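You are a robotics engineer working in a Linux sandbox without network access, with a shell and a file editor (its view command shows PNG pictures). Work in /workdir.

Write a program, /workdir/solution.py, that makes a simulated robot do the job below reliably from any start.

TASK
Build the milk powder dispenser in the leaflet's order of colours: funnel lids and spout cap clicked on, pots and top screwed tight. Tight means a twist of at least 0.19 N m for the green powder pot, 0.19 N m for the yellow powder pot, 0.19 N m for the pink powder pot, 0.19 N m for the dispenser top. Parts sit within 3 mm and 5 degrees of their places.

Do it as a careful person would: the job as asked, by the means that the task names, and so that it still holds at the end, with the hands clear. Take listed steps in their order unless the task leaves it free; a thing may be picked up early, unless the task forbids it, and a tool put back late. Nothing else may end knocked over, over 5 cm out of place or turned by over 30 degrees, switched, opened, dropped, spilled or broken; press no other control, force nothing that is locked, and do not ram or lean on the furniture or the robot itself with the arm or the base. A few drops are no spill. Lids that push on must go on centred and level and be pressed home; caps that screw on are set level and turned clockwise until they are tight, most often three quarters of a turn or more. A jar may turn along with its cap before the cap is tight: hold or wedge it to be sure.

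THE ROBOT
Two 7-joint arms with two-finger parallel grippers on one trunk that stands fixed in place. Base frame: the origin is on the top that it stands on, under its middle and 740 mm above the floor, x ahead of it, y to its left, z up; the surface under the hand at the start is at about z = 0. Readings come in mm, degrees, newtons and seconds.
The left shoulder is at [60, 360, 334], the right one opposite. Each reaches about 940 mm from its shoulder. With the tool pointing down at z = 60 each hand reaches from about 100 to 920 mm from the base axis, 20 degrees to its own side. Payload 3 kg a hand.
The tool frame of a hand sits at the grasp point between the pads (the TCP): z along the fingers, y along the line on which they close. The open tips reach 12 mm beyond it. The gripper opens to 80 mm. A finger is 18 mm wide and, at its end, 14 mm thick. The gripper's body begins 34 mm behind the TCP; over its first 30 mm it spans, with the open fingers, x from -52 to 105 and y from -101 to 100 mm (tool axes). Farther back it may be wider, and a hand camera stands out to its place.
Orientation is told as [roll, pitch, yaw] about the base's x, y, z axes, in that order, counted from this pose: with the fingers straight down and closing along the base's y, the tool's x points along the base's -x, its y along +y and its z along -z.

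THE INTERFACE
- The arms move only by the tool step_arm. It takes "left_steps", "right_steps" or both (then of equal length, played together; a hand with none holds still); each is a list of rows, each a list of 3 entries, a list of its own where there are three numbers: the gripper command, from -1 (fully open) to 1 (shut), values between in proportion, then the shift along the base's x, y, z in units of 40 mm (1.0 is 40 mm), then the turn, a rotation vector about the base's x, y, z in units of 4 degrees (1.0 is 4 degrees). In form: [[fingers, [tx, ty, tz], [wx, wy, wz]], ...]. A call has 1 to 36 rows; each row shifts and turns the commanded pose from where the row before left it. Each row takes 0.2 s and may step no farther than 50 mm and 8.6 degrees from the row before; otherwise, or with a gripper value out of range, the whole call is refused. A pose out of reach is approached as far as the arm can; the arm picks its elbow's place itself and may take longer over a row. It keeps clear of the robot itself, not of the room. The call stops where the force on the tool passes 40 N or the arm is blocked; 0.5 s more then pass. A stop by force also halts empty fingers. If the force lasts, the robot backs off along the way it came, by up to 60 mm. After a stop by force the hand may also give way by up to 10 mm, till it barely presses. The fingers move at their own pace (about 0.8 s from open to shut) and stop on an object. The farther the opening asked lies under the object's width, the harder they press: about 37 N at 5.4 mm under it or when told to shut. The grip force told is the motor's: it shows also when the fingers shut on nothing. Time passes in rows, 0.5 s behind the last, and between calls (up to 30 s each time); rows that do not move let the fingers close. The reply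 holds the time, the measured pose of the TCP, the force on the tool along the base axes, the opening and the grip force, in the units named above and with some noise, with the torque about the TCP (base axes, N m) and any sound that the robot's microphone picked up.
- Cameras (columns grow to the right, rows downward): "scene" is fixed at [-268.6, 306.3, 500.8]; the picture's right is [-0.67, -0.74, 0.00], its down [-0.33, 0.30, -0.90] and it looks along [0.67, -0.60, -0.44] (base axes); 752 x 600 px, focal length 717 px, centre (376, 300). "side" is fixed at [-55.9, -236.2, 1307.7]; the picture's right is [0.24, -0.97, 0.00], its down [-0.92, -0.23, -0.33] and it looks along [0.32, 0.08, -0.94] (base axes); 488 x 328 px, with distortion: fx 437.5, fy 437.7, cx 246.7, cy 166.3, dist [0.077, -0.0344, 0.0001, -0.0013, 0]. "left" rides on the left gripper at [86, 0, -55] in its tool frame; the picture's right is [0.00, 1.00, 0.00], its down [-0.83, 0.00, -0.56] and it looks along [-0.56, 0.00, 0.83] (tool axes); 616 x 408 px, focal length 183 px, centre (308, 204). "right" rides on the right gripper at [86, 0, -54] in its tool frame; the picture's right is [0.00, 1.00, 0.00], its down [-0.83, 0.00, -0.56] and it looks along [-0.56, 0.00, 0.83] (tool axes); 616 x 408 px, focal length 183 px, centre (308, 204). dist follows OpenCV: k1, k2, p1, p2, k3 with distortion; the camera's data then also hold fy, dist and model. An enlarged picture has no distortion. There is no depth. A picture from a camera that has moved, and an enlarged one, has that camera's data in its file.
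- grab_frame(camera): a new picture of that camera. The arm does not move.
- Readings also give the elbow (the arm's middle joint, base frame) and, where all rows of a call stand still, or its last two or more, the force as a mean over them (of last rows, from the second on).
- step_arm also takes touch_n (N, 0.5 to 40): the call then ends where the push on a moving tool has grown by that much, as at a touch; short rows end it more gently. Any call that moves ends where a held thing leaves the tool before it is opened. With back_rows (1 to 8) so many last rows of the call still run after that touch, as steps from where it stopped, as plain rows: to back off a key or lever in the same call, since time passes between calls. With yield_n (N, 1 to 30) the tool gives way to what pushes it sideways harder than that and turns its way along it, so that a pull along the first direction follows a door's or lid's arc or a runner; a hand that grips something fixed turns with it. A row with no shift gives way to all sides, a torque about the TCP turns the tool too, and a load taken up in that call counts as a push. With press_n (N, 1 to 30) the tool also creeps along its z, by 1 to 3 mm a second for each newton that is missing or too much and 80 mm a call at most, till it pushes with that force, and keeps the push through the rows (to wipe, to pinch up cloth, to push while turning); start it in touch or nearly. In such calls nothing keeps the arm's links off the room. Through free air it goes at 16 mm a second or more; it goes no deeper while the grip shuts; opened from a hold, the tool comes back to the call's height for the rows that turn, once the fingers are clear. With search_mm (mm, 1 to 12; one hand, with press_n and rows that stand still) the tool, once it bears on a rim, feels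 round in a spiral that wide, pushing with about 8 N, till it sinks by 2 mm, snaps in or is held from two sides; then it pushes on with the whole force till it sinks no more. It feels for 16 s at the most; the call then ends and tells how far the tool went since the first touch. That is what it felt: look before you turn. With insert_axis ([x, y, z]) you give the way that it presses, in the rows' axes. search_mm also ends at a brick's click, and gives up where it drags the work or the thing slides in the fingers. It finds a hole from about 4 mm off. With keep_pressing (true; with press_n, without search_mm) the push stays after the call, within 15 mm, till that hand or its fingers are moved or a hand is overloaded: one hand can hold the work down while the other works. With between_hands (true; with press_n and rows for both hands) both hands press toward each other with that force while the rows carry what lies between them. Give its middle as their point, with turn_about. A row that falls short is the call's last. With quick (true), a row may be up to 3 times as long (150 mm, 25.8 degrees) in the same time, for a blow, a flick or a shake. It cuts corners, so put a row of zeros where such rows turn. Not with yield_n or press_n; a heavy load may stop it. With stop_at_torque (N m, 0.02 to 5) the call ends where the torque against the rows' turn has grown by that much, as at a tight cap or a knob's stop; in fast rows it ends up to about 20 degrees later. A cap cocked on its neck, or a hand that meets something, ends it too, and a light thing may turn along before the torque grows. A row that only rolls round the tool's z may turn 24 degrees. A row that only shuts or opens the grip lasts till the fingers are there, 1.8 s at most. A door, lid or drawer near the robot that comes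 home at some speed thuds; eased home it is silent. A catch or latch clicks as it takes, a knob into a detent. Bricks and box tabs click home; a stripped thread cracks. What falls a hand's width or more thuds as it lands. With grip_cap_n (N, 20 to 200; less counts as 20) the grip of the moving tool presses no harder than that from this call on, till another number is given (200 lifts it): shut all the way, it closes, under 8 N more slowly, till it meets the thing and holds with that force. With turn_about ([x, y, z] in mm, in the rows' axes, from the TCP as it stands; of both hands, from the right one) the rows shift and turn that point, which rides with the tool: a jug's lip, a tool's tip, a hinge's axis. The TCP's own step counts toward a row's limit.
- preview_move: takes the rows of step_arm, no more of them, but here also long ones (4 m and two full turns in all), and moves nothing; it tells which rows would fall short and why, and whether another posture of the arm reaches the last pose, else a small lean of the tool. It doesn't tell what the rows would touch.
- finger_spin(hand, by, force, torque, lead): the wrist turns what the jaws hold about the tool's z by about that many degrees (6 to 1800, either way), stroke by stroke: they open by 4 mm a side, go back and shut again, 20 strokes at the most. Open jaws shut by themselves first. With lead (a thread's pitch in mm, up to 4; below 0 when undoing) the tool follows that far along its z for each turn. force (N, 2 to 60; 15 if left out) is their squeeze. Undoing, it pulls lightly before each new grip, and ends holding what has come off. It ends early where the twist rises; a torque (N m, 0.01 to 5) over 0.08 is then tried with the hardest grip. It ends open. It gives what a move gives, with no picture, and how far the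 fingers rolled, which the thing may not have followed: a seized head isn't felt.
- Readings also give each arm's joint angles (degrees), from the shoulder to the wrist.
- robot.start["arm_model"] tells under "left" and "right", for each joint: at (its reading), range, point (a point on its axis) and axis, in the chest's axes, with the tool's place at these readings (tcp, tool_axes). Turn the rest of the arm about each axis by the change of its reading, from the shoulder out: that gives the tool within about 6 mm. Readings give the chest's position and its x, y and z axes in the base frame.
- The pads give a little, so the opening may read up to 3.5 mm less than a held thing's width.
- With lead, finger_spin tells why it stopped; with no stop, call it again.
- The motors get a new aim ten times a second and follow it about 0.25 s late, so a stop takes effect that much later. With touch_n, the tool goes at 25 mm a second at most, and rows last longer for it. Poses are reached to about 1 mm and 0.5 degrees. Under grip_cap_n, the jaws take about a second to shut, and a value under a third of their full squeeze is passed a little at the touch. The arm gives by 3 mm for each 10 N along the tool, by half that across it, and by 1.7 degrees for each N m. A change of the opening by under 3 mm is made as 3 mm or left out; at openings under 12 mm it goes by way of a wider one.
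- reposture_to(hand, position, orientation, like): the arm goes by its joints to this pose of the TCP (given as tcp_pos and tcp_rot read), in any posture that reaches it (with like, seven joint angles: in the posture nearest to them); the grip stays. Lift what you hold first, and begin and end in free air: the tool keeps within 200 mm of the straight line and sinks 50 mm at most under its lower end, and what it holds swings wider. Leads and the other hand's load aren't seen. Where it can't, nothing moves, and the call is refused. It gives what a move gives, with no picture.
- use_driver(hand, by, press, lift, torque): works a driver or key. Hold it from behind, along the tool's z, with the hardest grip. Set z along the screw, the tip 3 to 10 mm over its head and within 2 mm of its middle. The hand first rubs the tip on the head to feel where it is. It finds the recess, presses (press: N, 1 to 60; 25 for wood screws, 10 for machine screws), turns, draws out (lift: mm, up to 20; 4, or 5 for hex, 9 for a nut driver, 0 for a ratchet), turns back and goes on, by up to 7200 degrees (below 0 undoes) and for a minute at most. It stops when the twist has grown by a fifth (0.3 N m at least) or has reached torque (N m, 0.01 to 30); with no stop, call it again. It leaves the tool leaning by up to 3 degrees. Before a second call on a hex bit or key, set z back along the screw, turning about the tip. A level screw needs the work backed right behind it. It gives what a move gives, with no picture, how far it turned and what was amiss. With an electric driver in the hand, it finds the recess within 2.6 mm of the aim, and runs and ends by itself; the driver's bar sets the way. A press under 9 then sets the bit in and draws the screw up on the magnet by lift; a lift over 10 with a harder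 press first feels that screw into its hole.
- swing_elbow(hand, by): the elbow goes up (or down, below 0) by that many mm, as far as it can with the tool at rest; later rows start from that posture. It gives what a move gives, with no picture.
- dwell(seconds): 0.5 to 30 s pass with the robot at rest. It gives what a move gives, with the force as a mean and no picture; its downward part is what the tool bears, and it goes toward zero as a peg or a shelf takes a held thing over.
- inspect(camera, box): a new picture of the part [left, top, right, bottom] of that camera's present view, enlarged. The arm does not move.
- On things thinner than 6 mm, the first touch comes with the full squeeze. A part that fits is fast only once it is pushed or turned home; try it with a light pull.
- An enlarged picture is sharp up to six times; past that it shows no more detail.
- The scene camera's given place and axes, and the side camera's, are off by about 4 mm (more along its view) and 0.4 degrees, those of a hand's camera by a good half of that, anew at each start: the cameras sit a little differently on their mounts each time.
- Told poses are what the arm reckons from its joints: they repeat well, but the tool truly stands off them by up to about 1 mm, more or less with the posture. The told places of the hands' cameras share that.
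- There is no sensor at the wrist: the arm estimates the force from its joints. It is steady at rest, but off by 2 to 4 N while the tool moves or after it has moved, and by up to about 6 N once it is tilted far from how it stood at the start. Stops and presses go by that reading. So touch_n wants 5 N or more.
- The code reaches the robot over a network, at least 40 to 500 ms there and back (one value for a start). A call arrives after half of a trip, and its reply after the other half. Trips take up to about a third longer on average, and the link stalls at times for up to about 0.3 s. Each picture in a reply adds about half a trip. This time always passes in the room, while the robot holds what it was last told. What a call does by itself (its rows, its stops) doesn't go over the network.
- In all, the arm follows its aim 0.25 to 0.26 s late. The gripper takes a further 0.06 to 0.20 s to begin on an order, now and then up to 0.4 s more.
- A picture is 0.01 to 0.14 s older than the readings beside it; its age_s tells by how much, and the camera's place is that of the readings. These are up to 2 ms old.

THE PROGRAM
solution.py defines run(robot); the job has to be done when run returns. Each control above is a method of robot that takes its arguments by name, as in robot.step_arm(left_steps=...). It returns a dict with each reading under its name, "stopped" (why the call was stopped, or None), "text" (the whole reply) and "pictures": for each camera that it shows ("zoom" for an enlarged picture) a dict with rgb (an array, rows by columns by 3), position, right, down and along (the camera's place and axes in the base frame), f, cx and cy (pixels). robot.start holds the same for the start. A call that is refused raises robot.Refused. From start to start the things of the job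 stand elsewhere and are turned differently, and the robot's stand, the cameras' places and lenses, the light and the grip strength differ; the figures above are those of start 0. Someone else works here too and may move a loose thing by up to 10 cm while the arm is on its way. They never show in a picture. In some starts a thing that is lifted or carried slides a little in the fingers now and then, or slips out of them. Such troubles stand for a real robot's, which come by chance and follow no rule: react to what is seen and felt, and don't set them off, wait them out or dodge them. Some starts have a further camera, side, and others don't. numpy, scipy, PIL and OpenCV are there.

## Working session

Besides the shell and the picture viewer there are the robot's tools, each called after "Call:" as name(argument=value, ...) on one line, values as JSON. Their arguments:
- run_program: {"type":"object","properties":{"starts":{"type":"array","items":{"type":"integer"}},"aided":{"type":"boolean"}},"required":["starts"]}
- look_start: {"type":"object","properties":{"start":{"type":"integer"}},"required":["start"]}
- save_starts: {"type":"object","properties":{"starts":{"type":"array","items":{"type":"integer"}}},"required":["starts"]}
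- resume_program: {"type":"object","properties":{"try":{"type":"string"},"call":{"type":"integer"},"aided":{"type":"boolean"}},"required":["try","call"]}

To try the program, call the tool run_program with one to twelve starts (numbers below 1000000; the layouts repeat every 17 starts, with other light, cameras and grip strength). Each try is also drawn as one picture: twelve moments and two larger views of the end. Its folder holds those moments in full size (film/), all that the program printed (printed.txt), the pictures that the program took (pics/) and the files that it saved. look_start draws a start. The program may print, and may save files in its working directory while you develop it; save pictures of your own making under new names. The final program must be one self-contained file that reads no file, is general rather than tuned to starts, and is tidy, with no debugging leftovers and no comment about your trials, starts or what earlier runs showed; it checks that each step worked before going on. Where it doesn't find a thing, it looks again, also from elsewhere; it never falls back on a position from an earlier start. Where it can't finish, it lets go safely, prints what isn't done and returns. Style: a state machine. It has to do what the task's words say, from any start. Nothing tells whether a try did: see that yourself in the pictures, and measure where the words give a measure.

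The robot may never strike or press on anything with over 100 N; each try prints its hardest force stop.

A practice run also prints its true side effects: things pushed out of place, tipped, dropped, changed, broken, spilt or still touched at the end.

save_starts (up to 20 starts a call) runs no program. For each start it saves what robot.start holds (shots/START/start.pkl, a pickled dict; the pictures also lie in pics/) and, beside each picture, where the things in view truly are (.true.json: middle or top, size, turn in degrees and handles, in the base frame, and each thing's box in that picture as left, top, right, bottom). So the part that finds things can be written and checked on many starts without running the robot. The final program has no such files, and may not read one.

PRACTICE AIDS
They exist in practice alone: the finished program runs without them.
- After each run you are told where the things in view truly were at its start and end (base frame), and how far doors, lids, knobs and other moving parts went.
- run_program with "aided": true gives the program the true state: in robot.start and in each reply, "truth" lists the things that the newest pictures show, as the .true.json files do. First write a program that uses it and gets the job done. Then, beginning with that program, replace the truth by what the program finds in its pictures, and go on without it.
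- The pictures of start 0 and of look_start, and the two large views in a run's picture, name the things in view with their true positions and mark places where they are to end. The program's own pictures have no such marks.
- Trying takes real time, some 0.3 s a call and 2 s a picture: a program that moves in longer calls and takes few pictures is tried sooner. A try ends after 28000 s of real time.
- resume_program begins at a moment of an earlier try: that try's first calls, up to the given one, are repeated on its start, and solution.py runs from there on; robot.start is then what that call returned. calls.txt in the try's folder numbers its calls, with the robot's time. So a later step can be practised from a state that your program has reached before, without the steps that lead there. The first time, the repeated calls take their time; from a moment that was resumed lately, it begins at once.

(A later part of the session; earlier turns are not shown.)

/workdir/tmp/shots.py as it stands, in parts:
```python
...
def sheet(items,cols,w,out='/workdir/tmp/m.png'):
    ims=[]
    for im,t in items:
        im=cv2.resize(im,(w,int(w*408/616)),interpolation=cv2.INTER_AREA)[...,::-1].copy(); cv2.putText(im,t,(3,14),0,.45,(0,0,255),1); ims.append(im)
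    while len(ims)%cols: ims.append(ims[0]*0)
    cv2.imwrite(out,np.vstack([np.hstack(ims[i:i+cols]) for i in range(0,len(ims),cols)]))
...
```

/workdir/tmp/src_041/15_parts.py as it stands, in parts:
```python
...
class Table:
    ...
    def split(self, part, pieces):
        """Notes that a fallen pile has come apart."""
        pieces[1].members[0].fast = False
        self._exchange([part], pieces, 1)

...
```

```bash
cd /workdir && cat src/40_plan.py
```

```text
# ------------------------------------------------------------------ planning

HOVER = 60.0
TRAVEL_FLOOR = 54.0
LOOKOUT_HEIGHT = 480.0
PEEK = np.array([-52.0, 0.0, 38.0])
STROKE = 185.0
TWIST_ROOM = 36.0
STANDOFF = 65.0
HOLD_BELOW = 11.0
SHOULDER_ROOM, PART_ROOM, ELBOW_ROOM = 175.0, 125.0, 150.0
YAWS = np.arange(-180.0, 180.0, 15.0)
LEANS = (15.0, -15.0, 30.0, -30.0, -45.0, -60.0)


@dataclass
class Way:
    """A way to do something with one arm; its path begins where the arm has to travel to."""
    score: float
    arm: Arm
    axes: np.ndarray
    path: np.ndarray


def nearest_lean(lean, level=0.0):
    """The lean that a hand can take at this level over the table."""
    return np.clip(lean, -90.0 if level > 70 else min(LEANS), max(LEANS))


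def back_off(axes):
    """Along the fingers, until they are higher than any loose part; a nearly level hand rises more steeply."""
    return HOVER * (UP - axes[..., 2] * [1, 1, 0] / np.maximum(-axes[..., 2:, 2], 0.5))


def peek_shift(axes):
    """From where a held part lands to where the hand's camera sees the stack past it."""
    return PEEK[0] * unit(axes[..., 0] * [1, 1, 0]) + PEEK[2] * UP


class Planner:
    """Picks arms, postures and places that keep clear of everything known."""

    def __init__(self, rig, table):
        self.rig, self.table = rig, table

    def scene(self, arm, without=(), other=None, **options):
        """By default the other arm counts as it stands."""
        other = self.rig.other(arm).all_balls() if other is None else other
        stands = np.array([[*each.shoulder[:2], STAND_RADIUS, STAND_HEIGHT] for each in self.rig.arms])
        return Scene(arm, self.table.posts(without), stands, self.table.leaflet, self.walls(), other, **options)

    def walls(self):
        known = [p.xy for p in self.table.parts if p.xy is not None] + self.table.vacated
        discs = [[*arm.shoulder[:2], SHOULDER_ROOM] for arm in self.rig.arms] + [[*xy, PART_ROOM] for xy in known]
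        return self.table.leaflet.walls(discs)

    def scene_alone(self, arm, without=(), **options):
        """The other arm is taken to make way, so only its foot and shoulder count."""
        other = self.rig.other(arm)
        foot = np.vstack([placed(FOOT[0][1], *other.frames(other.joints)[0]), [*other.shoulder, 95.0]])
        return self.scene(arm, without, foot, **options)

    @staticmethod
    def _comfort(arm, paths):
        """Prefers room at the joints' ends, no singular posture, the elbow up, and little motion with a load."""
        first = paths[:, 0]
        elbow = arm.frames(first)[4][0][:, 2]
        return (0.4 * np.minimum(arm.slack(paths).min(-1), 15) - 0.8 * np.maximum(40 - arm.agility(paths).min(-1), 0)
                - 0.03 * np.maximum(560 - elbow, 0) - 0.03 * np.abs(first[:, 2])
                - (0.006 if len(arm.load) else 0.003) * (np.abs(first - arm.joints) @ JOINT_LEVER))

    def _ways(self, scene, poses, approach, step=8.0, keep=240):
        """Free ways into the given tool poses, best first. approach(joints, axes) gives the paths to check."""
        arm = scene.arm
        poses = [(pos, axes) for pos, axes in poses if scene.hand_gap(pos, axes) > 0]
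        found = [(axes, joints) for pos, axes in poses for joints in arm.postures(pos, axes, step)]
        if not found:
            return []
        axes, joints = (np.array(column) for column in zip(*found))
        gap = scene.gap(joints)
        rank = np.where(gap > 0, np.minimum(gap, 18) + self._comfort(arm, joints[:, None]), -np.inf)
        best = [i for i in np.argsort(-rank)[:keep] if gap[i] > 0]
        if not best:
            return []
        paths = approach(joints[best], axes[best])
        gap = scene.path_gap(paths)
        score = np.minimum(gap, 18) + self._comfort(arm, paths)
        return [Way(score[k], arm, axes[best[k]], paths[k]) for k in np.argsort(-score) if gap[k] > 0]

    def _descents(self, scene, poses):
        return self._ways(scene, poses, lambda joints, axes: scene.arm.follow(joints, back_off(axes))[:, ::-1])

    def grasps(self, arm, part, xy=None, lean=0.0, without=()):
        """Ways to take a part from above, with all of its pile, or to set it down at xy."""
        level, up = part.kind.grip_level(lean), tool_axes(0.0, lean)[2]
        load = Grip(part, -level * up, up).balls() if lean else NO_LOAD
        scene = self.scene_alone(arm, [*self.table.pile(part), *without], opening=part.kind.opening, load=load)
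        pos = at(part.xy if xy is None else xy, part.foot + level)
        return self._descents(scene, [(pos, tool_axes(yaw, lean)) for yaw in YAWS])

    def pickups(self, arm, part, without=()):
        """Ways to take a tipped part, best across its axis and so that the hand can lean it upright.

        Any other way only serves to bring it into the open."""
        kind, heading, ways = part.kind, np.degrees(np.arctan2(part.up[1], part.up[0])), []
        scene = self.scene_alone(arm, [part, *without])
        rolls = (0.0,) if part.inverted or kind in (LID, CAP) else (0.0, 20.0, -20.0)
        for lean, roll in product((0.0, *LEANS), rolls):
            for axes in rot_vec(roll * part.up) @ tool_axes(heading + YAWS, lean):
                upright, along = Grip(part, np.zeros(3), part.up @ axes).lean, abs(part.up @ axes[:, 1])
                askew, least = (abs(lean if part.inverted else upright - nearest_lean(upright, level))
                                for level in (0.0, kind.band))
                cost = 0.2 * askew if least < kind.rights_itself and not part.by_ends(axes) else 50
                cost += 0.4 * abs(roll) + 60 * along * np.sqrt(max(1 - along ** 2, 0))
                if along < 0.3 or (along > 0.95 and not roll and kind.height <= POT.height):
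                    opened = replace(scene, opening=part.gripped_like(axes).opening)
                    found = self._descents(opened, [(part.grip_point(axes), axes)])
                    ways += [replace(way, score=way.score - cost) for way in found[:8]]
        return ways

    def any_grasps(self, part, without=()):
        """Lists of ways to take a standing part, one for each arm and lean that will do; the best first."""
        options = (self.grasps(arm, part, lean=lean, without=without) for lean in (0.0, *LEANS) for arm in self.rig.arms)
        return sorted(filter(None, options), key=lambda ways: 0.2 * abs(lean_of(ways[0].axes)) - ways[0].score)

    def obstacles(self, part):
        """The stack and the things near a part, nearest first, if a hand could take the part without them."""
        near = [p for p in self.table.parts if p is not part and not p.tipped
                and (p in self.table.stack or norm(p.xy - part.xy) < ELBOW_ROOM)]
        if any(self.pickups(arm, part, near) for arm in self.rig.arms) if part.tipped else self.any_grasps(part, near):
            return sorted((p for p in near if p is self.table.pile(p)[-1]), key=lambda p: norm(p.xy - part.xy))
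        return []

    def uprightings(self, arm):
        """Ways to bring a tipped part down to the table, as nearly upright as the hand can lean."""
        grip, scene = self.table.grip, self.scene_alone(arm, opening=80.0)
        kind = grip.part.kind
        for lean in np.unique(np.linspace(nearest_lean(grip.lean, kind.band), nearest_lean(grip.lean), 4)):
            axes = tool_axes(0.0, lean)
            level = kind.depth(axes @ grip.up) - axes[2] @ (grip.foot + kind.height / 2 * grip.up)
            level = max(level, 14 + 18 * abs(axes[2, 0]))
            for xy in self.nearest_spots(arm):
                ways = self._descents(scene, [(at(xy, level), rot_z(yaw) @ axes) for yaw in YAWS])
                if ways and ways[0].score > -4:
                    return ways
        return []

    def takings(self, giver, joints):
        """Ways for the other hand to take the top of what the giver holds out in this posture."""
        taker, grip = self.rig.other(giver), self.table.grip
        pos, axes = giver.tool(joints)
        up = axes @ grip.up
        facing = np.c_[np.cross(up, axes[:, 1]), axes[:, 1], -up]
        point = pos + axes @ grip.foot + grip.part.kind.grip_height * up
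        poses = [(point, facing @ rot_z(roll)) for roll in (60, 90, 120, -60, -90, -120)]
        bare = giver.all_balls(joints)[:-len(giver.load)]
        scene = self.scene(taker, other=bare, opening=grip.part.kind.opening, floor=TRAVEL_FLOOR)
        return self._ways(scene, poses, lambda joints, axes: taker.follow(joints, -STANDOFF * axes[..., 2])[:, ::-1],
                          keep=40)

    def handovers(self, giver):
        """Ways to hold an upside-down part out to the other hand, as low as there is room for both."""
        scene = self.scene_alone(giver, floor=TRAVEL_FLOOR)
        turns = [tool_axes(giver.mirror[1] * yaw, 90.0) @ rot_z(roll) for yaw in (45, 70, 95) for roll in range(0, 360, 45)]
        for level, x, y in product((200.0, 290.0, 380.0), (400.0, 300.0), (0.0, -130.0, 130.0)):
            ways = self._ways(scene, [(np.array([x, y, level]), axes) for axes in turns],
                              lambda joints, axes: giver.follow(joints, -STANDOFF * axes[..., 2]), keep=60)
            ways = [way for way in ways[:40:4]
                    if way.score > 5 and any(each.score > 0 for each in self.takings(giver, way.path[0]))]
            if ways:
                return ways
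        return []

    def fittings(self, arm, part, xy, foot):
        """Ways to bring a part onto the stack and, if it screws, through one stroke."""
        def approach(joints, axes):
            above = arm.follow(joints, PEEK[2] * UP)
            aside = arm.follow(above[:, -1], peek_shift(axes) * [1, 1, 0])
            turned = arm.follow(joints, turn=-STROKE * UP)[:, ::3] if part.kind.screws else joints[:, None]
            return np.concatenate([aside[:, ::-2], above[:, ::-2], turned], 1)

        scene = self.scene_alone(arm, [part, *self.table.stack], opening=part.kind.opening, load=NO_LOAD)
        pos = at(xy, foot + part.kind.grip_height)
        return self._ways(scene, [(pos, tool_axes(yaw)) for yaw in YAWS[::2]], approach, step=10.0, keep=120)

    def holds(self, turner, joints, part):
        """Ways for the other hand to take the lid under a part from the side, the least lift of the stack first.

        Each comes with the turner's roll before it grips and with that lift. The holder waits clear of the
        turner and above the loose parts until the stack is lifted."""
        def approach(joints, axes):
            back = holder.follow(joints, -STANDOFF * axes[..., 2])
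            wait = holder.follow(back[:, -1], rise * UP - farther * axes[..., 2])
            return np.concatenate([back[:, :-1:2], wait[:, :-1:2], wait[:, -1:]], 1)[:, ::-1]

        holder, level = self.rig.other(turner), part.foot - HOLD_BELOW
        own = self.scene_alone(turner, self.table.stack, opening=part.kind.opening)
        for lift in np.arange(max(0.0, 122 - level), max(231 - level, 45), 22.0):
            found = []
            rise = max(0.0, 172 - level - lift)
            poses = [(at(part.xy, level + lift), tool_axes(yaw, 90.0)) for yaw in YAWS]
            for roll in (0.0, 45.0, 90.0, 135.0, 180.0):
                rolled = turner.follow(joints, turn=roll * UP)
                lifted = turner.follow(rolled[-1], lift * UP)
                twisted = turner.follow(lifted[-1], turn=-TWIST_ROOM * UP)
                if own.path_gap(np.concatenate([rolled, lifted, twisted])) <= 0:
                    continue
                other = np.concatenate(turner.all_balls(twisted[[0, -1]], part.kind.grip_width))
                scene = self.scene(holder, self.table.stack, other, opening=80.0)
                before = self.scene(holder, (), np.concatenate(turner.all_balls(lifted[::3])), opening=80.0)
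                for farther in (0.0, 40.0, 80.0):
                    ways = self._ways(scene, poses, approach, keep=40)
                    clear = [way for way in ways[:12] if before.gap(way.path[:1])[0] > 2]
                    if clear or not ways:
                        found += [(roll, lift, way) for way in clear[:2]]
                        break
            yield from sorted(found, key=lambda option: -option[2].score)

    def lookouts(self, arm, xy, yaw):
        return self._ways(self.scene_alone(arm), [(at(xy, LOOKOUT_HEIGHT), tool_axes(yaw))],
                          lambda joints, axes: joints[:, None], step=4.0)

    def rolls(self, arm, part):
        """Ways to hover over a part with room for half a turn of the hand."""
        poses = [(at(part.xy, POT.grip_height + HOVER), tool_axes(yaw)) for yaw in YAWS[::2]]
        return self._ways(self.scene_alone(arm), poses, lambda joints, axes: arm.follow(joints, turn=-180 * UP)[:, ::2])

    def ways_out(self, arm, needed):
        """Postures, the hand high and pointing down, that keep this arm out of the space that the other one needs."""
        options = np.array([[swing, tilt, 0, slope - tilt, 0, 180 - slope, -45] for swing in range(-120, 121, 10)
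                            for tilt in (-35, -20, -5, 10) for slope in (65, 80, 95)], float)
        gap = self.scene(arm, floor=TRAVEL_FLOOR).gap(options)
        options, gap = options[gap > 0], gap[gap > 0]
        away = np.array([gap_between(body, needed) for body in arm.all_balls(options)])
        score = np.minimum(away, 170) + 2 * np.minimum(gap, 25) - 0.02 * (np.abs(options - arm.joints) @ JOINT_LEVER)
        return options[np.argsort(-score)[:9:4]]

    def free_spots(self, part, room):
        """Places between the robot and the things that were found, so on the table, with room around them."""
        pile = self.table.pile(part)
        known = [p.xy for p in self.table.parts if p.xy is not None] + [arm.shoulder[:2] for arm in self.rig.arms]
        known += list(self.table.leaflet.face([0, 1], 1)[:, :2]) + self.table.vacated
        hull = cv2.convexHull(np.array(known, np.float32))
        grid = grid_of(np.arange(120.0, 700, 20), np.arange(-500.0, 400, 20))
        grid = np.vstack([part.xy, grid[[cv2.pointPolygonTest(hull, tuple(xy), True) > 10 for xy in grid]]])
        posts = self.table.posts(pile)
        free = (norm(grid[:, None] - posts[:, :2]) - posts[:, 2]).min(-1, initial=1e3) - pile[0].kind.radius
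        points = np.c_[grid, np.full(len(grid), 100.0)]
        fixed = np.minimum(self.table.leaflet.distance(points), norm(grid) - 80)
        return grid[(free >= room) & (fixed >= 135)]

    def _reach_margin(self, spots):
        """How well places lie in the reach of both arms."""
        reach = np.array([norm(spots - arm.shoulder[:2]) for arm in self.rig.arms])
        return np.minimum(reach.min(0) - 300, 760 - reach.max(0))

    def cramp(self, turner, part, spots):
        """What it costs that the other arm has to fold up, to hold a stack at these spots while this one turns."""
        return 0.15 * part.kind.screws * np.maximum(570 - norm(spots - self.rig.other(turner).shoulder[:2]), 0)

    def better_spot(self, arm, part, lean, takers, wanted):
        """Where this leaning hand can set a part down, clear of the wanted one, for a taker to lift it straight."""
        spots = self.free_spots(part, 22.0)
        spots = spots[norm(spots - self.table.stack[0].xy) > 125]
        if part is not wanted:
            spots = spots[norm(spots - wanted.xy) > ELBOW_ROOM + 10]
        rank = np.minimum(self._reach_margin(spots), 60) - 0.1 * norm(spots - part.xy)
        best, found = -np.inf, None
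        for xy in spots[np.argsort(-rank)][:60:3]:
            if any(way.score > 4 for taker in takers for way in self.grasps(taker, part, xy)[:1]):
                for way in self.grasps(arm, part, xy, lean)[:1]:
                    if way.score > best:
                        best, found = way.score, xy
            if best > 8:
                break
        return found

    def nearest_spots(self, arm):
        """Free places for what the arm holds, the roomy ones first."""
        for room in (42.0, 26.0):
            spots = self.free_spots(self.table.held, room)[1:]
            yield from spots[np.argsort(norm(spots - arm.pos[:2]))][:200:5]

    def spare_spot(self, arm):
        """The nearest place where the arm can set down what it holds."""
        grip = self.table.grip
        for xy in self.nearest_spots(arm):
            if self.grasps(arm, grip.part, xy, nearest_lean(grip.lean)):
                return xy
        raise Trouble(f"there is no place to set the {grip.part.name} down")

    def _passage(self, spots, part, height, without):
        """How well a part can still be fetched if a stack of that height stands at these spots."""
        for lean in (0.0, *LEANS):
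            options = [self.grasps(arm, part, lean=lean, without=without) for arm in self.rig.arms]
            marks = []
            for way in (way for ways in options for way in ways[::len(ways) // 40 + 1]):
                body = way.arm.all_balls(way.path[-1])
                body = body[body[:, 2] - body[:, 3] < height + 10]
                gap = (norm(spots[:, None] - body[:, :2]) - body[:, 3]).min(-1) - POT.radius - 8
                marks.append(np.clip(gap, -30, 30) - max(0.0, 10 - way.score) - self.cramp(way.arm, part, spots))
            if marks:
                return np.max(marks, 0)
        return np.full(len(spots), 30.0)

    def site(self, steps, shunned):
        """Where the stack shall stand: in easy reach of both arms, and in the way of no part that is fetched later."""
        base = steps[0]
        spots = self.free_spots(base, 14.0)
        for xy in shunned:
            spots = spots[norm(spots - xy) > 70]
        spots = spots[self._reach_margin(spots) > 0]
        if not len(spots):
            raise Trouble("there is no free place to build on")
        marks = [self._passage(spots, part, 25.0 + 27 * i + 18 * (i > 1), steps[:i])
                 for i, part in enumerate(steps) if part not in self.table.stack]
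        marks = np.array(marks + [np.full(len(spots), 30.0)])
        ease = np.minimum(self._reach_margin(spots), 60)
        stays = norm(spots - base.xy) < 1
        return spots[np.argmax(marks.min(0) + 0.1 * marks.sum(0) + 0.2 * ease + 6 * len(self.table.stack) * stays)]
```

```bash
cd /workdir && cat > tmp/pm.py <<'E'
import sys,glob,cv2,os
sys.path.insert(0,'/workdir/tmp')
from shots import sheet
cols,w=int(sys.argv[1]),int(sys.argv[2]); items=[]
for a in sys.argv[3:]:
    run,ns=a.split(':')
    for x in ns.split(','):
        lo,hi=(x.split('-')*2)[:2]
        for f in sorted(glob.glob(f'/workdir/runs/{run}/pics/*.png'),key=lambda f:int(os.path.basename(f).split('_')[0])):
            n=int(os.path.basename(f).split('_')[0])
            if int(lo)<=n<=int(hi): items.append((cv2.imread(f)[...,::-1],os.path.basename(f)[:-4]))
sheet(items,cols,w)
E
python3 tmp/pm.py 3 500 041_start115:986-997; cat src/45_view.py
```

```text
# ------------------------------------------------------------------ pictures

OPPONENT = np.array([[0.33, 0.707, 0.408], [0.33, -0.707, 0.408], [0.33, 0.0, -0.816]], np.float32)
RING = rot_z(np.arange(0.0, 360.0, 5.0))[:, :, 0]


class View:
    """A picture as log brightness and two colour axes, with its camera and the balls that may block its sight."""

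    def __init__(self, picture, eye, blockers):
        self.eye = eye
        self.axes = np.array([picture[key] for key in ("right", "down", "along")], float).T
        self.focal, self.centre = float(picture["f"]), np.array([picture["cx"], picture["cy"]]) - 0.5
        self.image = np.log(np.asarray(picture["rgb"], np.float32) + 10) @ OPPONENT
        self.blockers = blockers[norm(blockers[:, :3] - self.eye) > blockers[:, 3] + 8]

    def pixels(self, points):
        local = (points - self.eye) @ self.axes
        return self.centre + self.focal * local[..., :2] / np.maximum(local[..., 2:], 1e-3)

    def scale(self, point):
        """Pixels to a millimetre."""
        return self.focal / max((point - self.eye) @ self.axes[:, 2], 1.0)

    def frames(self, points):
        pixels = self.pixels(points)
        return np.all((pixels > 2) & (pixels < np.array(self.image.shape[1::-1]) - 3), -1)

    def sees(self, points, margin=0.0):
        """Whether points lie in the picture with no part of the robot before them."""
        length = norm(points - self.eye)[..., None]
        offset = self.blockers[:, :3] - self.eye
        along = (points - self.eye) @ offset.T / length
        nearest = np.clip(along, 0, length)
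        square = (offset * offset).sum(-1) - 2 * nearest * along + nearest ** 2
        return self.frames(points) & np.all(square > (self.blockers[:, 3] + margin) ** 2, -1)

    def open_pixels(self):
        """A picture that is one where nothing of the robot is in the way."""
        rows, columns = self.image.shape[:2]
        pixels = np.stack(np.meshgrid(np.arange(4, columns, 8), np.arange(4, rows, 8)), -1)
        rays = np.dstack([(pixels - self.centre) / self.focal, np.ones(pixels.shape[:2])]) @ self.axes.T
        return cv2.resize(self.sees(self.eye + 2000 * rays).astype(np.float32), (columns, rows))

    def sample(self, image, points):
        pixels = self.pixels(points).astype(np.float32).reshape(-1, 2)
        rows = np.resize(pixels, (len(pixels) // 512 + 1, 512, 2))
        values = cv2.remap(image, rows, None, cv2.INTER_LINEAR, borderMode=cv2.BORDER_REPLICATE)
        return values.reshape(-1, *image.shape[2:])[:len(pixels)].reshape(points.shape[:-1] + image.shape[2:])

    def slopes(self, blur):
        """Both derivatives of the picture; a step of one gives a peak of one."""
        soft = cv2.GaussianBlur(self.image, (0, 0), blur)
        return [cv2.Sobel(soft, cv2.CV_32F, *order, scale=0.31 * np.hypot(blur, 1)) for order in ((1, 0), (0, 1))]


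def outline(pieces, eye):
    """Points on the edges that round pieces on one axis show to an eye, and the edges' directions there.

    Pieces are pairs of a profile and the height of its foot; all is in their own frame."""
    points, tangents, on_rim = [], [], []
    heading = np.degrees(np.arctan2(eye[1], eye[0]))
    for profile, foot in pieces:
        radius, height, sharp = (np.array(profile) + [0, foot, 0]).T
        normals = unit(np.c_[np.diff(height), -np.diff(radius)])
        for k in range(1, len(profile) - 1):
            ring = RING[::1 if radius[k] > 15 else 2]
            place = radius[k] * ring + height[k] * UP
            before, after = (((n[0] * ring + n[1] * UP) * (eye - place)).sum(-1) > 0 for n in normals[k - 1:k + 1])
            shown = (before != after) | (before & after & bool(sharp[k]))
            points += list(place[shown])
            tangents += list(np.cross(UP, ring[shown]))
            on_rim += list((before != after)[shown])
            (nr, nz), length = normals[k], np.hypot(radius[k + 1] - radius[k], height[k + 1] - height[k])
            cosine = (nr * radius[k] + nz * (height[k] - eye[2])) / max(nr * norm(eye[:2]), 1e-6)
            for side in (-1, 1) if abs(cosine) < 1 and length > 3 else ():
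                out = rot_z(heading + side * np.degrees(np.arccos(cosine)))[:, 0]
                a, b = (radius[i] * out + height[i] * UP for i in (k, k + 1))
                line = np.linspace(a, b, int(length * norm(np.cross(unit(b - a), unit(eye - a))) / 2.5) + 3)[1:-1]
                points += list(line)
                tangents += [unit(b - a)] * len(line)
                on_rim += [True] * len(line)
    points = np.reshape(points, (-1, 3))
    sight = points[:, None] + unit(eye - points)[:, None] * np.arange(1.0, 130.0)[:, None]
    free = np.ones(len(points), bool)
    for profile, foot in pieces:
        radius, height, _ = np.array(profile).T
        inside = norm(sight[..., :2]) < np.interp(sight[..., 2] - foot, height, radius, 0, 0) - 0.15
        free &= ~inside.any(-1)
    return points[free], np.reshape(tangents, (-1, 3))[free], np.array(on_rim, bool)[free]


@dataclass
class Fit:
    foot: np.ndarray
    up: np.ndarray
    quality: float
    cover: float = 0.0
    share: float = 1.0


def fit_outline(view, pieces, foot, axes, reach, trust=0.0, pitch=1.3):
    """Moves round pieces until their outline lies on the picture's edges.

    They start with their foot there and upright in the given axes; reach tells how far they may shift along those
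    axes and tip about the second and the first, in mm and degrees; trust how much staying put is worth."""
    reach = np.array(reach, float)
    free = np.flatnonzero(reach)
    pivot = pieces[-1][1] + pieces[-1][0][-1][1] / 2
    scale = view.scale(foot + pivot * axes[:, 2])

    def pose(values):
        full = np.zeros(np.shape(values)[:-1] + (5,))
        full[..., free] = values
        turned = axes @ rot_y(full[..., 3]) @ rot_x(full[..., 4])
        return foot + full[..., :3] @ axes.T + pivot * (axes[:, 2] - turned[..., 2]), turned

    def scorer(values, blur):
        origin, turned = pose(values)
        points, tangents, on_rim = outline(pieces, (view.eye - origin) @ turned)
        seen = view.sees(origin + points @ turned.T)
        points, tangents, weights = points[seen], tangents[seen], np.where(on_rim[seen], 1.0, 0.5)
        run = unit(view.pixels(origin + (points + 0.1 * tangents) @ turned.T) - view.pixels(origin + points @ turned.T))
        slopes = view.slopes(max(blur * scale, 0.7))

        def score(values):
            origin, turned = pose(values)
            placed_points = origin[..., None, :] + points @ np.swapaxes(turned, -1, -2)
            du, dv = (view.sample(slope, placed_points) for slope in slopes)
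            across, along = norm(du * run[:, 1:] - dv * run[:, :1]), norm(du * run[:, :1] + dv * run[:, 1:])
            strength = np.maximum(across - along, 0)
            doubt = trust * np.log1p(((4 * values / reach[free]) ** 2).sum(-1))
            return strength / (strength + 0.12) @ weights / max(weights.sum(), 25.0) - doubt
        return score

    def refined(values):
        for blur in (0.6, 0.3):
            score = scorer(values, blur)
            simplex = values + np.vstack([0 * steps, np.diag(steps * blur)])
            result = minimize(lambda v: -score(v), values, method="Nelder-Mead",
                              options={"initial_simplex": simplex, "xatol": 0.03, "fatol": 1e-4})
            values = result.x
        origin, turned = pose(values)
        return Fit(origin, turned[:, 2], -result.fun)

    pitch = max(pitch, 0.8 / scale)
    tilt = min(3.0, 200 / pieces[-1][0][-1][1])
    steps = pitch * np.array([1, 1, 1.5, tilt, tilt])[free]
    ranges = [np.linspace(-r, r, 2 * int(np.ceil(r / s)) + 1) for r, s in zip(reach[free], steps)]
    grid = grid_of(*ranges)
    coarse = scorer(0 * steps, 0.6 * pitch)
    best = grid[np.argmax(np.concatenate([coarse(grid[i:i + 500]) for i in range(0, len(grid), 500)]))]
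    return max(map(refined, [best, 0 * steps] if trust else [best]), key=lambda fit: fit.quality)
```

View /workdir/tmp/m.png

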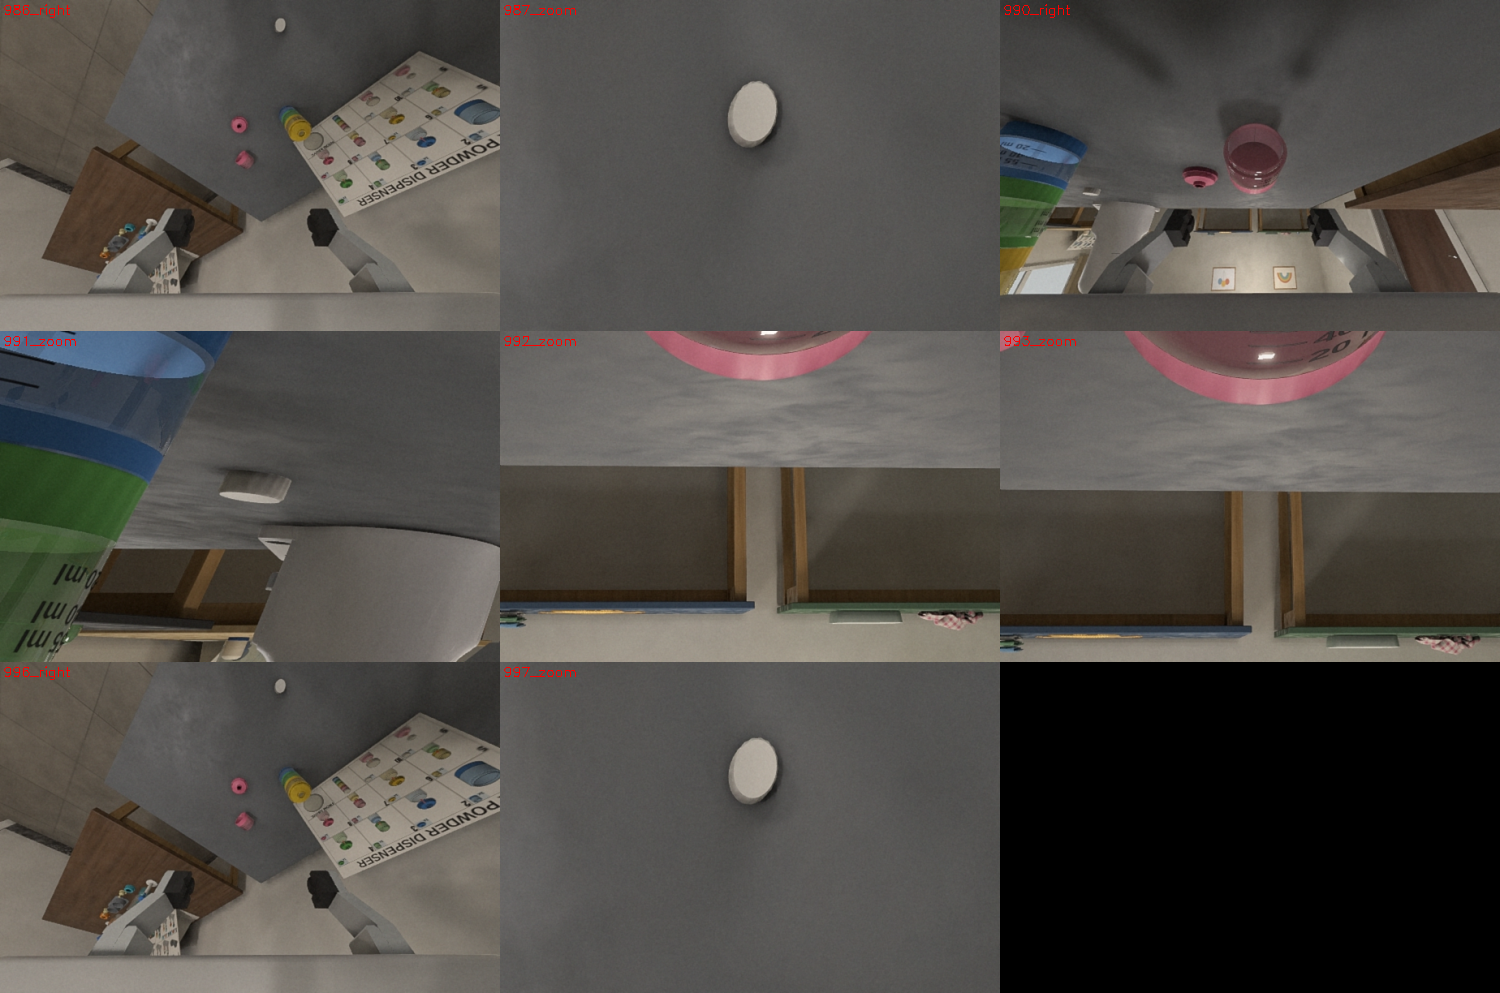

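```bash
cd /workdir && cat runs/041_start124/printed.txt | cut -c1-260; cat runs/041_start124/calls.txt | awk '{printf "%s:%s:%s ", $1,$2,substr($4,1,4)}' | cut -c1-5000
```

```text
screw: the right hand was stopped: stopped in row 3 (right hand): the force on the tool passed its limit at 44 N (the readings are from after the stop); the commanded pose is now the measured one
screw: the right hand was stopped: stopped in row 3 (right hand): the force on the tool passed its limit at 43 N (the readings are from after the stop); the commanded pose is now the measured one
screw: the right hand was stopped: stopped in row 3 (right hand): the force on the tool passed its limit at 46 N (the readings are from after the stop); the commanded pose is now the measured one
screw: the right hand was stopped: stopped in row 3 (right hand): the force on the tool passed its limit at 44 N (the readings are from after the stop); the commanded pose is now the measured one
screw: the right hand was stopped: stopped in row 3 (right hand): the force on the tool passed its limit at 44 N (the readings are from after the stop); the commanded pose is now the measured one
screw: the right hand was stopped: stopped in row 3 (right hand): the force on the tool passed its limit at 44 N (the readings are from after the stop); the commanded pose is now the measured one
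screw: the right hand was stopped: stopped in row 2 (right hand): the force on the tool passed its limit at 40 N (the readings are from after the stop); the commanded pose is now the measured one
screw: the right hand was stopped: stopped in row 3 (right hand): the force on the tool passed its limit at 44 N (the readings are from after the stop); the commanded pose is now the measured one
screw: the right hand was stopped: stopped in row 3 (right hand): the force on the tool passed its limit at 49 N (the readings are from after the stop); the commanded pose is now the measured one
screw: the right hand was stopped: stopped in row 3 (right hand): the force on the tool passed its limit at 46 N (the readings are from after the stop); the commanded pose is now the measured one
tighten: the left fingers shut to 51.9 mm, not 57.0
tighten: the left fingers shut to 51.5 mm, not 57.0
tighten: the left fingers shut to 51.9 mm, not 57.0
screw: the right hand was stopped: stopped in row 3 (right hand): the force on the tool passed its limit at 40 N (the readings are from after the stop); the commanded pose is now the measured one
tighten: the left fingers shut to 51.5 mm, not 57.0
tighten: the left fingers shut to 51.5 mm, not 57.0
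Not done: green powder pot, green funnel lid, yellow powder pot, yellow funnel lid, pink powder pot, pink funnel lid, spout cap, dispenser top
1:1.8:step 2:3.7:step 3:5.7:step 4:7.9:step 5:8.0:grab 6:8.3:grab 7:9.3:insp 8:10.3:repo 9:10.4:grab 10:10.7:insp 11:11.2:insp 12:11.6:insp 13:12.2:insp 14:12.7:insp 15:13.2:insp 16:13.5:insp 17:15.2:repo 18:16.6:repo 19:16.7:grab 20:17.1:insp 21:17.4:insp 22:22.0:repo 23:22.2:grab 24:22.5:insp 25:25.5:repo 26:29.3:repo 27:30.8:repo 28:32.1:repo 29:33.4:repo 30:34.6:repo 31:34.8:grab 32:35.2:insp 33:37.3:step 34:37.5:insp 35:39.6:step 36:39.8:insp 37:43.2:repo 38:45.6:repo 39:47.9:repo 40:49.6:repo 41:51.2:repo 42:51.3:grab 43:51.7:insp 44:52.0:insp 45:52.2:insp 46:52.5:insp 47:54.6:step 48:54.8:insp 49:56.9:step 50:57.0:insp 51:78.7:repo 52:82.0:repo 53:82.1:grab 54:82.5:insp 55:83.7:step 56:85.9:step 57:87.7:step 58:87.8:insp 59:89.7:step 60:91.6:step 61:92.5:repo 62:92.7:insp 63:94.6:step 64:98.8:step 65:99.8:step 66:101.2:step 67:106.5:step 68:107.6:repo 69:109.6:repo 70:109.7:grab 71:110.0:insp 72:111.5:step 73:112.7:step 74:114.8:step 75:114.9:insp 76:117.0:step 77:119.7:step 78:120.7:repo 79:122.2:repo 80:122.4:insp 81:124.2:step 82:127.6:step 83:128.9:step 84:130.3:step 85:132.9:repo 86:133.1:grab 87:133.5:insp 88:134.9:step 89:136.1:step 90:138.2:step 91:138.3:insp 92:140.2:step 93:143.2:step 94:144.3:repo 95:144.4:insp 96:144.8:insp 97:146.6:step 98:147.5:step 99:148.3:step 100:149.1:step 101:152.4:step 102:154.7:step 103:156.9:step 104:158.5:step 105:159.8:step 106:161.0:step 107:161.1:insp 108:171.5:repo 109:173.9:repo 110:175.6:repo 111:177.2:repo 112:178.6:repo 113:180.8:repo 114:181.0:grab 115:181.4:insp 116:183.3:step 117:185.6:step 118:187.3:step 119:187.4:insp 120:189.4:step 121:191.2:repo 122:192.5:repo 123:194.2:repo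 124:195.6:repo 125:195.7:insp 126:196.2:insp 127:198.0:step 128:198.8:step 129:199.7:step 130:202.4:step 131:208.0:step 132:209.6:step 133:211.2:step 134:213.9:step 135:215.6:step 136:221.0:step 137:222.7:step 138:224.1:step 139:225.1:step 140:227.7:step 141:229.5:step 142:230.6:step 143:231.8:step 144:233.0:step 145:237.0:step 146:238.7:repo 147:239.8:repo 148:239.9:insp 149:241.4:step 150:243.6:step 151:245.3:step 152:245.5:insp 153:246.8:step 154:248.0:step 155:249.2:step 156:253.3:repo 157:253.4:insp 158:255.1:step 159:257.3:step 160:259.1:step 161:259.2:insp 162:260.6:step 163:261.6:step 164:262.6:step 165:266.8:repo 166:266.9:insp 167:268.4:step 168:270.6:step 169:272.3:step 170:272.4:insp 171:273.9:step 172:275.1:step 173:276.1:step 174:280.1:repo 175:280.2:insp 176:281.7:step 177:283.9:step 178:284.7:step 179:286.5:step 180:286.6:insp 181:288.0:step 182:289.1:step 183:291.1:step 184:295.1:repo 185:295.2:insp 186:296.7:step 187:298.9:step 188:299.7:step 189:300.6:step 190:301.4:step 191:303.1:step 192:303.2:insp 193:304.6:step 194:305.4:step 195:306.5:step 196:310.2:repo 197:310.3:insp 198:311.8:step 199:314.0:step 200:315.8:step 201:315.9:insp 202:317.2:step 203:318.2:step 204:319.3:step 205:323.0:repo 206:323.1:insp 207:324.6:step 208:326.9:step 209:327.7:step 210:329.4:step 211:329.6:insp 212:331.3:step 213:332.5:step 214:333.8:step 215:337.9:repo 216:338.1:insp 217:339.5:step 218:341.7:step 219:343.5:step 220:343.6:insp 221:345.2:step 222:346.6:step 223:347.6:step 224:351.5:repo 225:351.6:insp 226:353.1:step 227:355.3:step 228:356.2:step 229:357.0:step 230:357.8:step 231:359.5:step 232:359.7:insp 233:361.3:step 234:362.7:step 235:363.7:step 236:367.8:repo 237:368.0:insp 238:369.5:step 239:371.7:step 240:372.6:step 241:374.3:step 242:374.4:insp 243:380.2:step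 244:381.8:step 245:382.8:step 246:383.7:step 247:386.9:step 248:390.1:repo 249:391.9:repo 250:393.7:repo 251:395.3:repo 252:397.2:repo 253:398.9:step 254:399.1:insp 255:402.2:step 256:402.3:insp 257:405.0:step 258:407.1:step 259:407.9:step 260:409.6:step 261:410.7:step 262:412.5:step 263:414.7:step 264:419.2:step 265:422.1:step 266:423.4:step 267:428.1:repo 268:429.8:repo 269:432.4:repo 270:435.0:repo 271:436.2:repo 272:437.9:repo 273:438.1:insp 274:439.5:step 275:441.8:step 276:442.6:step 277:443.5:step 278:444.3:step 279:445.9:step 280:446.0:insp 281:451.8:step 282:453.4:step 283:454.7:step 284:455.5:step 285:458.6:step 286:462.4:repo 287:464.8:repo 288:466.3:repo 289:467.5:repo 290:468.8:repo 291:470.5:step 292:470.6:insp 293:473.7:step 294:473.9:insp 295:476.6:step 296:478.6:step 297:479.4:step 298:480.3:step 299:481.1:step 300:482.8:step 301:484.1:step 302:485.9:step 303:488.1:step 304:492.6:step 305:495.5:step 306:496.5:step 307:503.6:repo 308:504.9:repo 309:506.3:repo 310:508.3:repo 311:510.4:repo 312:512.0:repo 313:513.5:repo 314:514.9:repo 315:515.0:insp 316:516.5:step 317:518.7:step 318:519.5:step 319:521.2:step 320:521.4:insp 321:527.1:step 322:528.7:step 323:530.2:step 324:531.0:step 325:534.1:step 326:538.6:repo 327:540.6:repo 328:542.4:repo 329:544.4:repo 330:545.8:repo 331:547.5:step 332:547.7:insp 333:550.8:step 334:550.9:insp 335:553.7:step 336:555.7:step 337:556.5:step 338:558.3:step 339:559.5:step 340:561.3:step 341:563.5:step 342:568.0:step 343:571.0:step 344:572.2:step 345:578.1:repo 346:5
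```

View /workdir/runs/041_start124/film.png

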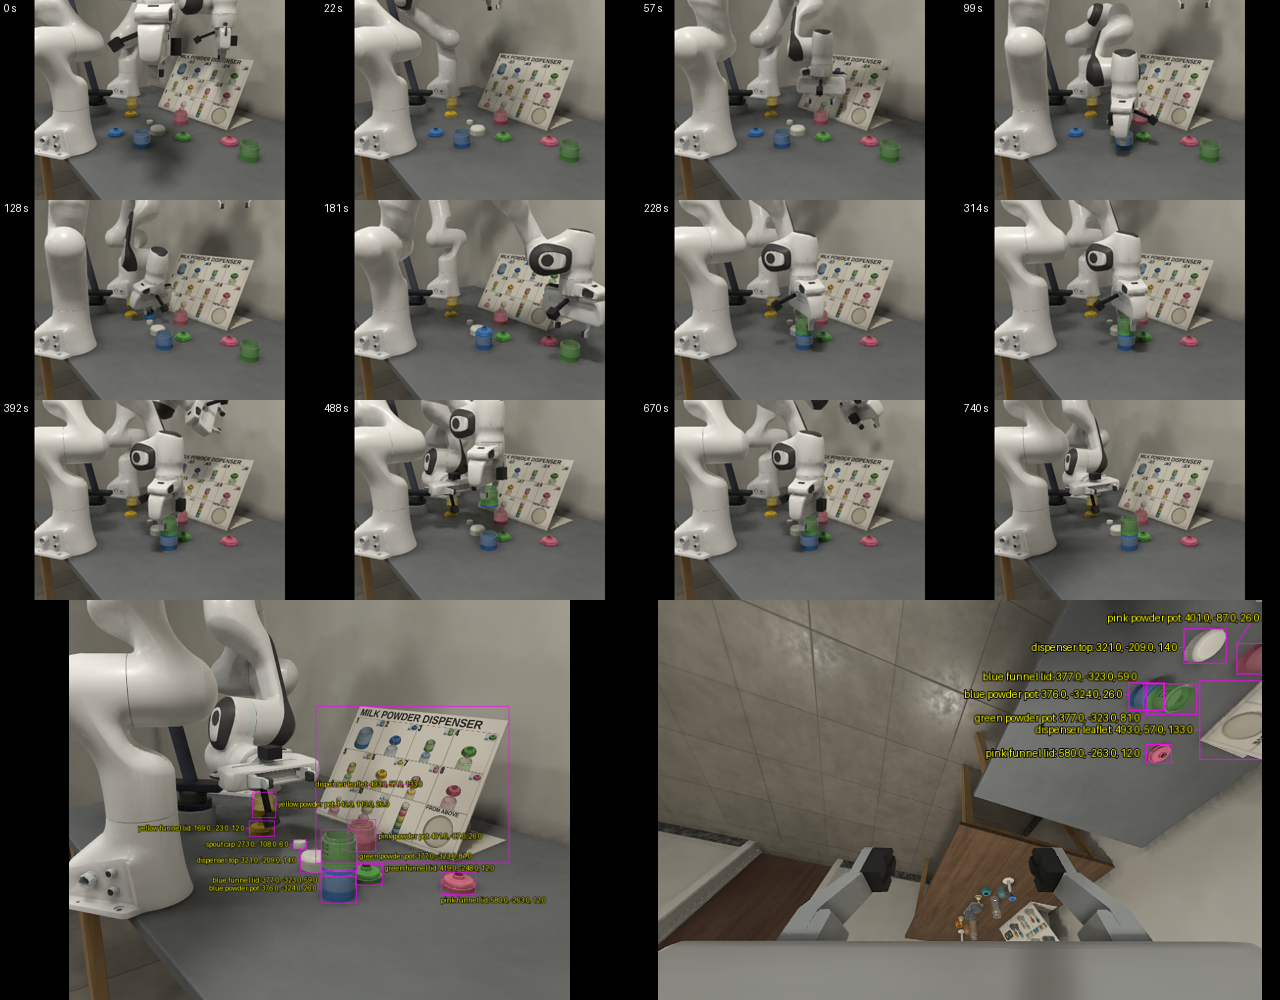

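```bash
cd /workdir && ls runs/041_start124/pics/*.png | xargs -n1 basename | tr '\n' ' '; cat tmp/dev.py; cat tmp/build.sh; cat tmp/lg.sh
```

```text
000_left.png 000_right.png 000_scene.png 000_side.png 006_right.png 007_left.png 008_zoom.png 010_right.png 011_zoom.png 013_zoom.png 014_zoom.png 015_zoom.png 016_zoom.png 017_zoom.png 018_zoom.png 022_left.png 023_zoom.png 024_zoom.png 027_left.png 028_zoom.png 037_right.png 038_zoom.png 040_zoom.png 043_zoom.png 051_left.png 052_zoom.png 053_zoom.png 054_zoom.png 055_zoom.png 057_zoom.png 060_zoom.png 064_left.png 065_zoom.png 070_zoom.png 075_zoom.png 085_left.png 086_zoom.png 091_zoom.png 097_zoom.png 104_left.png 105_zoom.png 110_zoom.png 115_zoom.png 116_zoom.png 129_zoom.png 138_right.png 139_zoom.png 143_zoom.png 150_zoom.png 151_zoom.png 177_zoom.png 181_zoom.png 187_zoom.png 191_zoom.png 197_zoom.png 201_zoom.png 206_zoom.png 212_zoom.png 217_zoom.png 225_zoom.png 230_zoom.png 235_zoom.png 240_zoom.png 245_zoom.png 251_zoom.png 255_zoom.png 261_zoom.png 268_zoom.png 273_zoom.png 279_zoom.png 292_zoom.png 294_zoom.png 313_zoom.png 320_zoom.png 333_zoom.png 335_zoom.png 358_zoom.png 363_zoom.png 376_zoom.png 378_zoom.png 397_zoom.png 402_zoom.png 408_zoom.png 415_zoom.png 429_zoom.png 431_zoom.png 449_zoom.png 454_zoom.png 466_zoom.png 468_zoom.png 

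import pickle, time, traceback, builtins
LOG = open('log.txt', 'w')
def print(*a):
    builtins.print(*a, file=LOG, flush=True)
    line = ' '.join(map(str, a))
    if not line.startswith((' ', '[', 'Traceback')) and line not in SAID: SAID.append(line); builtins.print(line[:90])
SAID = []
np.set_printoptions(precision=2, suppress=True, linewidth=220)
class DevEyes(Eyes):
    """Logs against the truth (where there is one) and saves the pictures."""
    def __init__(self, rig, table):
        super().__init__(rig, table)
        self.T = {}; self.n = 0; self.calls = 0
        self.take(rig.robot.start)
        call = rig.call
        def spy(control, **k):
            self.calls += 1
            r = call(control, **k); self.take(r); self.last = r
            extra = [l for l in r['text'].split('\n') if 'heard' in l or 'reach' in l or 'left the' in l or 'slid' in l or 'slip' in l]
            if extra and control != 'inspect': print('   call', self.calls, control, [e[:200] for e in extra])
            return r
        rig.call = spy
    def take(self, r):
        for t in r.get('truth', []):
            o = self.T.get(t['name'])
            if o and not self.table.held and t['name'] not in [p.name for p in self.table.stack] and norm(np.subtract(t['centre'], o['centre'])) > 3: print('   TRUTH MOVED', t['name'], o['centre'], t['centre'], t['tilt'])
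            self.T[t['name']] = t
    def view(self, arm, point=None, size=50.0, loaded=True):
        v = super().view(arm, point, size, loaded); self.arm = arm
        c = self.last['pictures']['zoom' if point is not None else arm.name]
        d = dict(c); d['rgb'] = cv2.imencode('.png', c['rgb'])[1]; self.n += 1; g = self.table.grip
        pickle.dump(dict(tag=traceback.extract_stack(limit=2)[0].name, arm=arm.name, cam=d, eye=v.eye, blockers=v.blockers, part=None, point=point, truth=dict(self.T), pos=arm.pos, axes=arm.axes, joints={a.name: a.joints for a in self.rig.arms},
                         stack=[p.name for p in self.table.stack], held=g and (g.part.name, g.foot, g.up), known={p.name: p.xy for p in self.table.parts}, leaflet=self.table.leaflet and (self.table.leaflet.middle, self.table.leaflet.yaw), call=self.calls), open(f'shot_{self.n:03d}.pkl', 'wb'))
        return v
    def err(self, part, xy):
        t = self.T.get(part.name)
        return 'no truth' if t is None or xy is None else xy[:2] - t['centre'][:2]
    def scan(self, arm):
        before = {p: p.xy for p in self.table.parts}; n = self.n + 1
        super().scan(arm)
        print(f'  scan #{n} {arm.name}', *[f'{p.name[:3]}{p.kind.name[-3:]} {"LOST" if p.xy is None else np.round(self.err(p, p.xy)) if p.name in self.T else p.xy.round()}' for p in self.table.parts if p.xy is not before.get(p)])
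    def note(self, what, *a):
        if what in ('candidate', 'lies'):
            part, point, fit = a; ts = [self.T.get(m.name) for m in part.all_members]; true = ''
            if all(ts):
                lo, hi = (np.array(t['centre']) for t in (ts[0], ts[-1])); true = f"true {lo.round()} tilt {ts[0]['tilt']}"
                if len(ts) > 1: true += f" {hi.round()} up {unit(hi - lo)}"
            print(f'    {what[:4]} #{self.n}', part.name, len(part.all_members), point.round(), '->', (fit.foot + part.kind.depth(fit.up) * UP).round(), 'rise %.0f' % fit.foot[2], 'up', fit.up, 'q %.2f c %.0f s %.2f' % (fit.quality, fit.cover, fit.share), true)
        elif what == 'measure': print(f'  measure #{self.n}', a[0].name, self.arm.name, 'err', self.err(a[0], a[1]), 'z %.1f q %.2f' % (a[1][2], a[2]), 'tilt', self.T.get(a[0].name, {}).get('tilt'))
        elif what == 'in_hand':
            g = self.table.grip; t = self.T.get(a[0].name); arm = self.arm
            true = t and (np.array(t['centre']) - arm.pos - arm.axes @ (g.foot + g.up * a[0].kind.height / 2)) @ (arm.axes @ TOOL_DOWN if abs(g.lean) < 9 else arm.axes)
            print(f'  in_hand #{self.n}', a[0].name, a[1] - (0 if a[3] else self.bias), 'q %.2f' % a[2], 'fresh' if a[3] else '', 'true', true, t and t['tilt'], 'w', arm.width)
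        elif what == 'twist': print('      twist %.2f' % a[0])
        elif what in ('pressed', 'twisted') and self.T:
            self.rig.call('grab_frame', camera='scene'); part = a[0]
            seat = self.table.seat_of(part); x, b, c = self.T[part.name], self.T[seat.name], self.T[self.table.stack[0].name]
            print(' ', what, part.name, *a[1:], 'true z', x['foot_top_z'][0] - b['foot_top_z'][0], 'rel', (x['yaw'] - b['yaw']) % 360, 'base', c['centre'], c['tilt'])
        else: print(' ', what, *[x.name if isinstance(x, Part) else round(x, 2) if isinstance(x, float) else x for x in a])
Eyes = DevEyes
def run(robot):
    job = Job(robot); go = job.go
    def spy(ways):
        arm = go(ways); print(f'[{job.eyes.calls}] {traceback.extract_stack(limit=2)[0].name} {job.part.name if job.done < 10 else "-"} {arm.name} score {job.way.score:.0f} lean {lean_of(job.way.axes):.0f} spot {job.spot}'); return arm
    job.go = spy
    job.run()
cd /workdir
if [ $# -eq 0 ]; then cat src/*.py | grep -v '  # dev$' > solution.py; else cat src/*.py $@ > solution.py; fi
python3 -m py_compile solution.py && rm -rf __pycache__
# usage: sh tmp/lg.sh RUN FROM_PATTERN N
grep -v '^  File\|^    [a-zA-Z~^_]*[ (=]\(?!#\)\|^ *[~^]\+$\|^$\|twist 0\|twist -' /workdir/runs/$1/log.txt | grep -v '^    \(state\|self\.\|print\|return\|result\|if not\|fit\|coarse\|points\|sight\)' | grep -v '^ *[~^]*$' | awk -v p="$2" '$0~p{f=1} f' | head -${3:-40} | cut -c1-${4:-220}
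```

```bash
cd /workdir && python3 tmp/pm.py 4 400 041_start124:116,129,150,151,177,181,187,191,197,201,212,225,245,268,292,294; sed -n 1,5p tmp/state.py | cut -c1-300; cat tmp/e18.py; cat tmp/mk_resume.py
```

```text
STATE = {'stack': ['blue powder pot'], 'known': {'blue powder pot': [478.0, -223.0], 'blue funnel lid': [213.0, 66.0], 'green powder pot': [514.0, -318.0], 'green funnel lid': [258.0, -276.0], 'yellow powder pot': [169.0, -88.0], 'yellow funnel lid': [389.0, -94.0], 'pink powder pot': [233.0, -112.0
def restored(robot, stack=None):
    job = Job(robot); t = job.table; by = {p.name: p for p in t.parts}
    for n, xy in STATE['known'].items(): by[n].xy = None if xy is None else np.array(xy)

def run(robot):
    for h in ('left', 'right'):
        if h not in robot.start['pictures']: robot.start['pictures'][h] = robot.grab_frame(camera=h)['pictures'][h]
    job = restored(robot); t = job.table
    for a in job.rig.arms: job.rig.grip(a, 80.0)
    for p in t.lost(): t.lose(p)
    job.site = t.stack[0].xy; job.uncalibrated = list(job.rig.arms) if CALIBRATE else []
    go = job.go
    def spy(ways):
        arm = go(ways); print(f'[{job.eyes.calls}] {traceback.extract_stack(limit=2)[0].name} {job.cargo and job.cargo.name} {arm.name} score {job.way.score:.0f} lean {lean_of(job.way.axes):.0f} {arm.pos.round()} spot {job.spot}'); return arm
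    job.go = spy; job.take_stand = job.decide
    job.run()
CALIBRATE = False
"""python3 tmp/mk_resume.py RUN SHOT : writes tmp/state.py that restores the job's knowledge from a logged shot."""
import sys,pickle,numpy as np
run,shot=sys.argv[1],int(sys.argv[2])
d=pickle.load(open(f'/workdir/runs/{run}/shot_{shot:03d}.pkl','rb'))
print('call',d['call'],d['stack'],d['held'])
s=dict(stack=d['stack'],known={k:None if v is None else v.tolist() for k,v in d['known'].items()},leaflet=[d['leaflet'][0].tolist(),float(d['leaflet'][1])])
import re
s['mounts']={}
for l in open(f'/workdir/runs/{run}/log.txt'):
    m=re.match(r'\s+calibrate (\w+) \[(.*?)\]',l)
    if m: s['mounts'][m[1]]=[float(x) for x in m[2].split()[2:]]
open('/workdir/tmp/state.py','w').write('\nSTATE = '+repr(s)+'''
def restored(robot, stack=None):
    job = Job(robot); t = job.table; by = {p.name: p for p in t.parts}
    for n, xy in STATE['known'].items(): by[n].xy = None if xy is None else np.array(xy)
    t.leaflet = Leaflet(np.array(STATE['leaflet'][0]), STATE['leaflet'][1]); job.uncalibrated = []
    for a in job.rig.arms: job.eyes.mount[a] = job.eyes.mount[a] + STATE['mounts'].get(a.name, 0)
    for n in stack or STATE['stack']:
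        p = by[n]
        if t.stack: p.foot = t.seat_of(p).foot + p.kind.seats; p.xy = t.stack[0].xy
        t.stack.append(p); p.fast = True
    return job
''')
```

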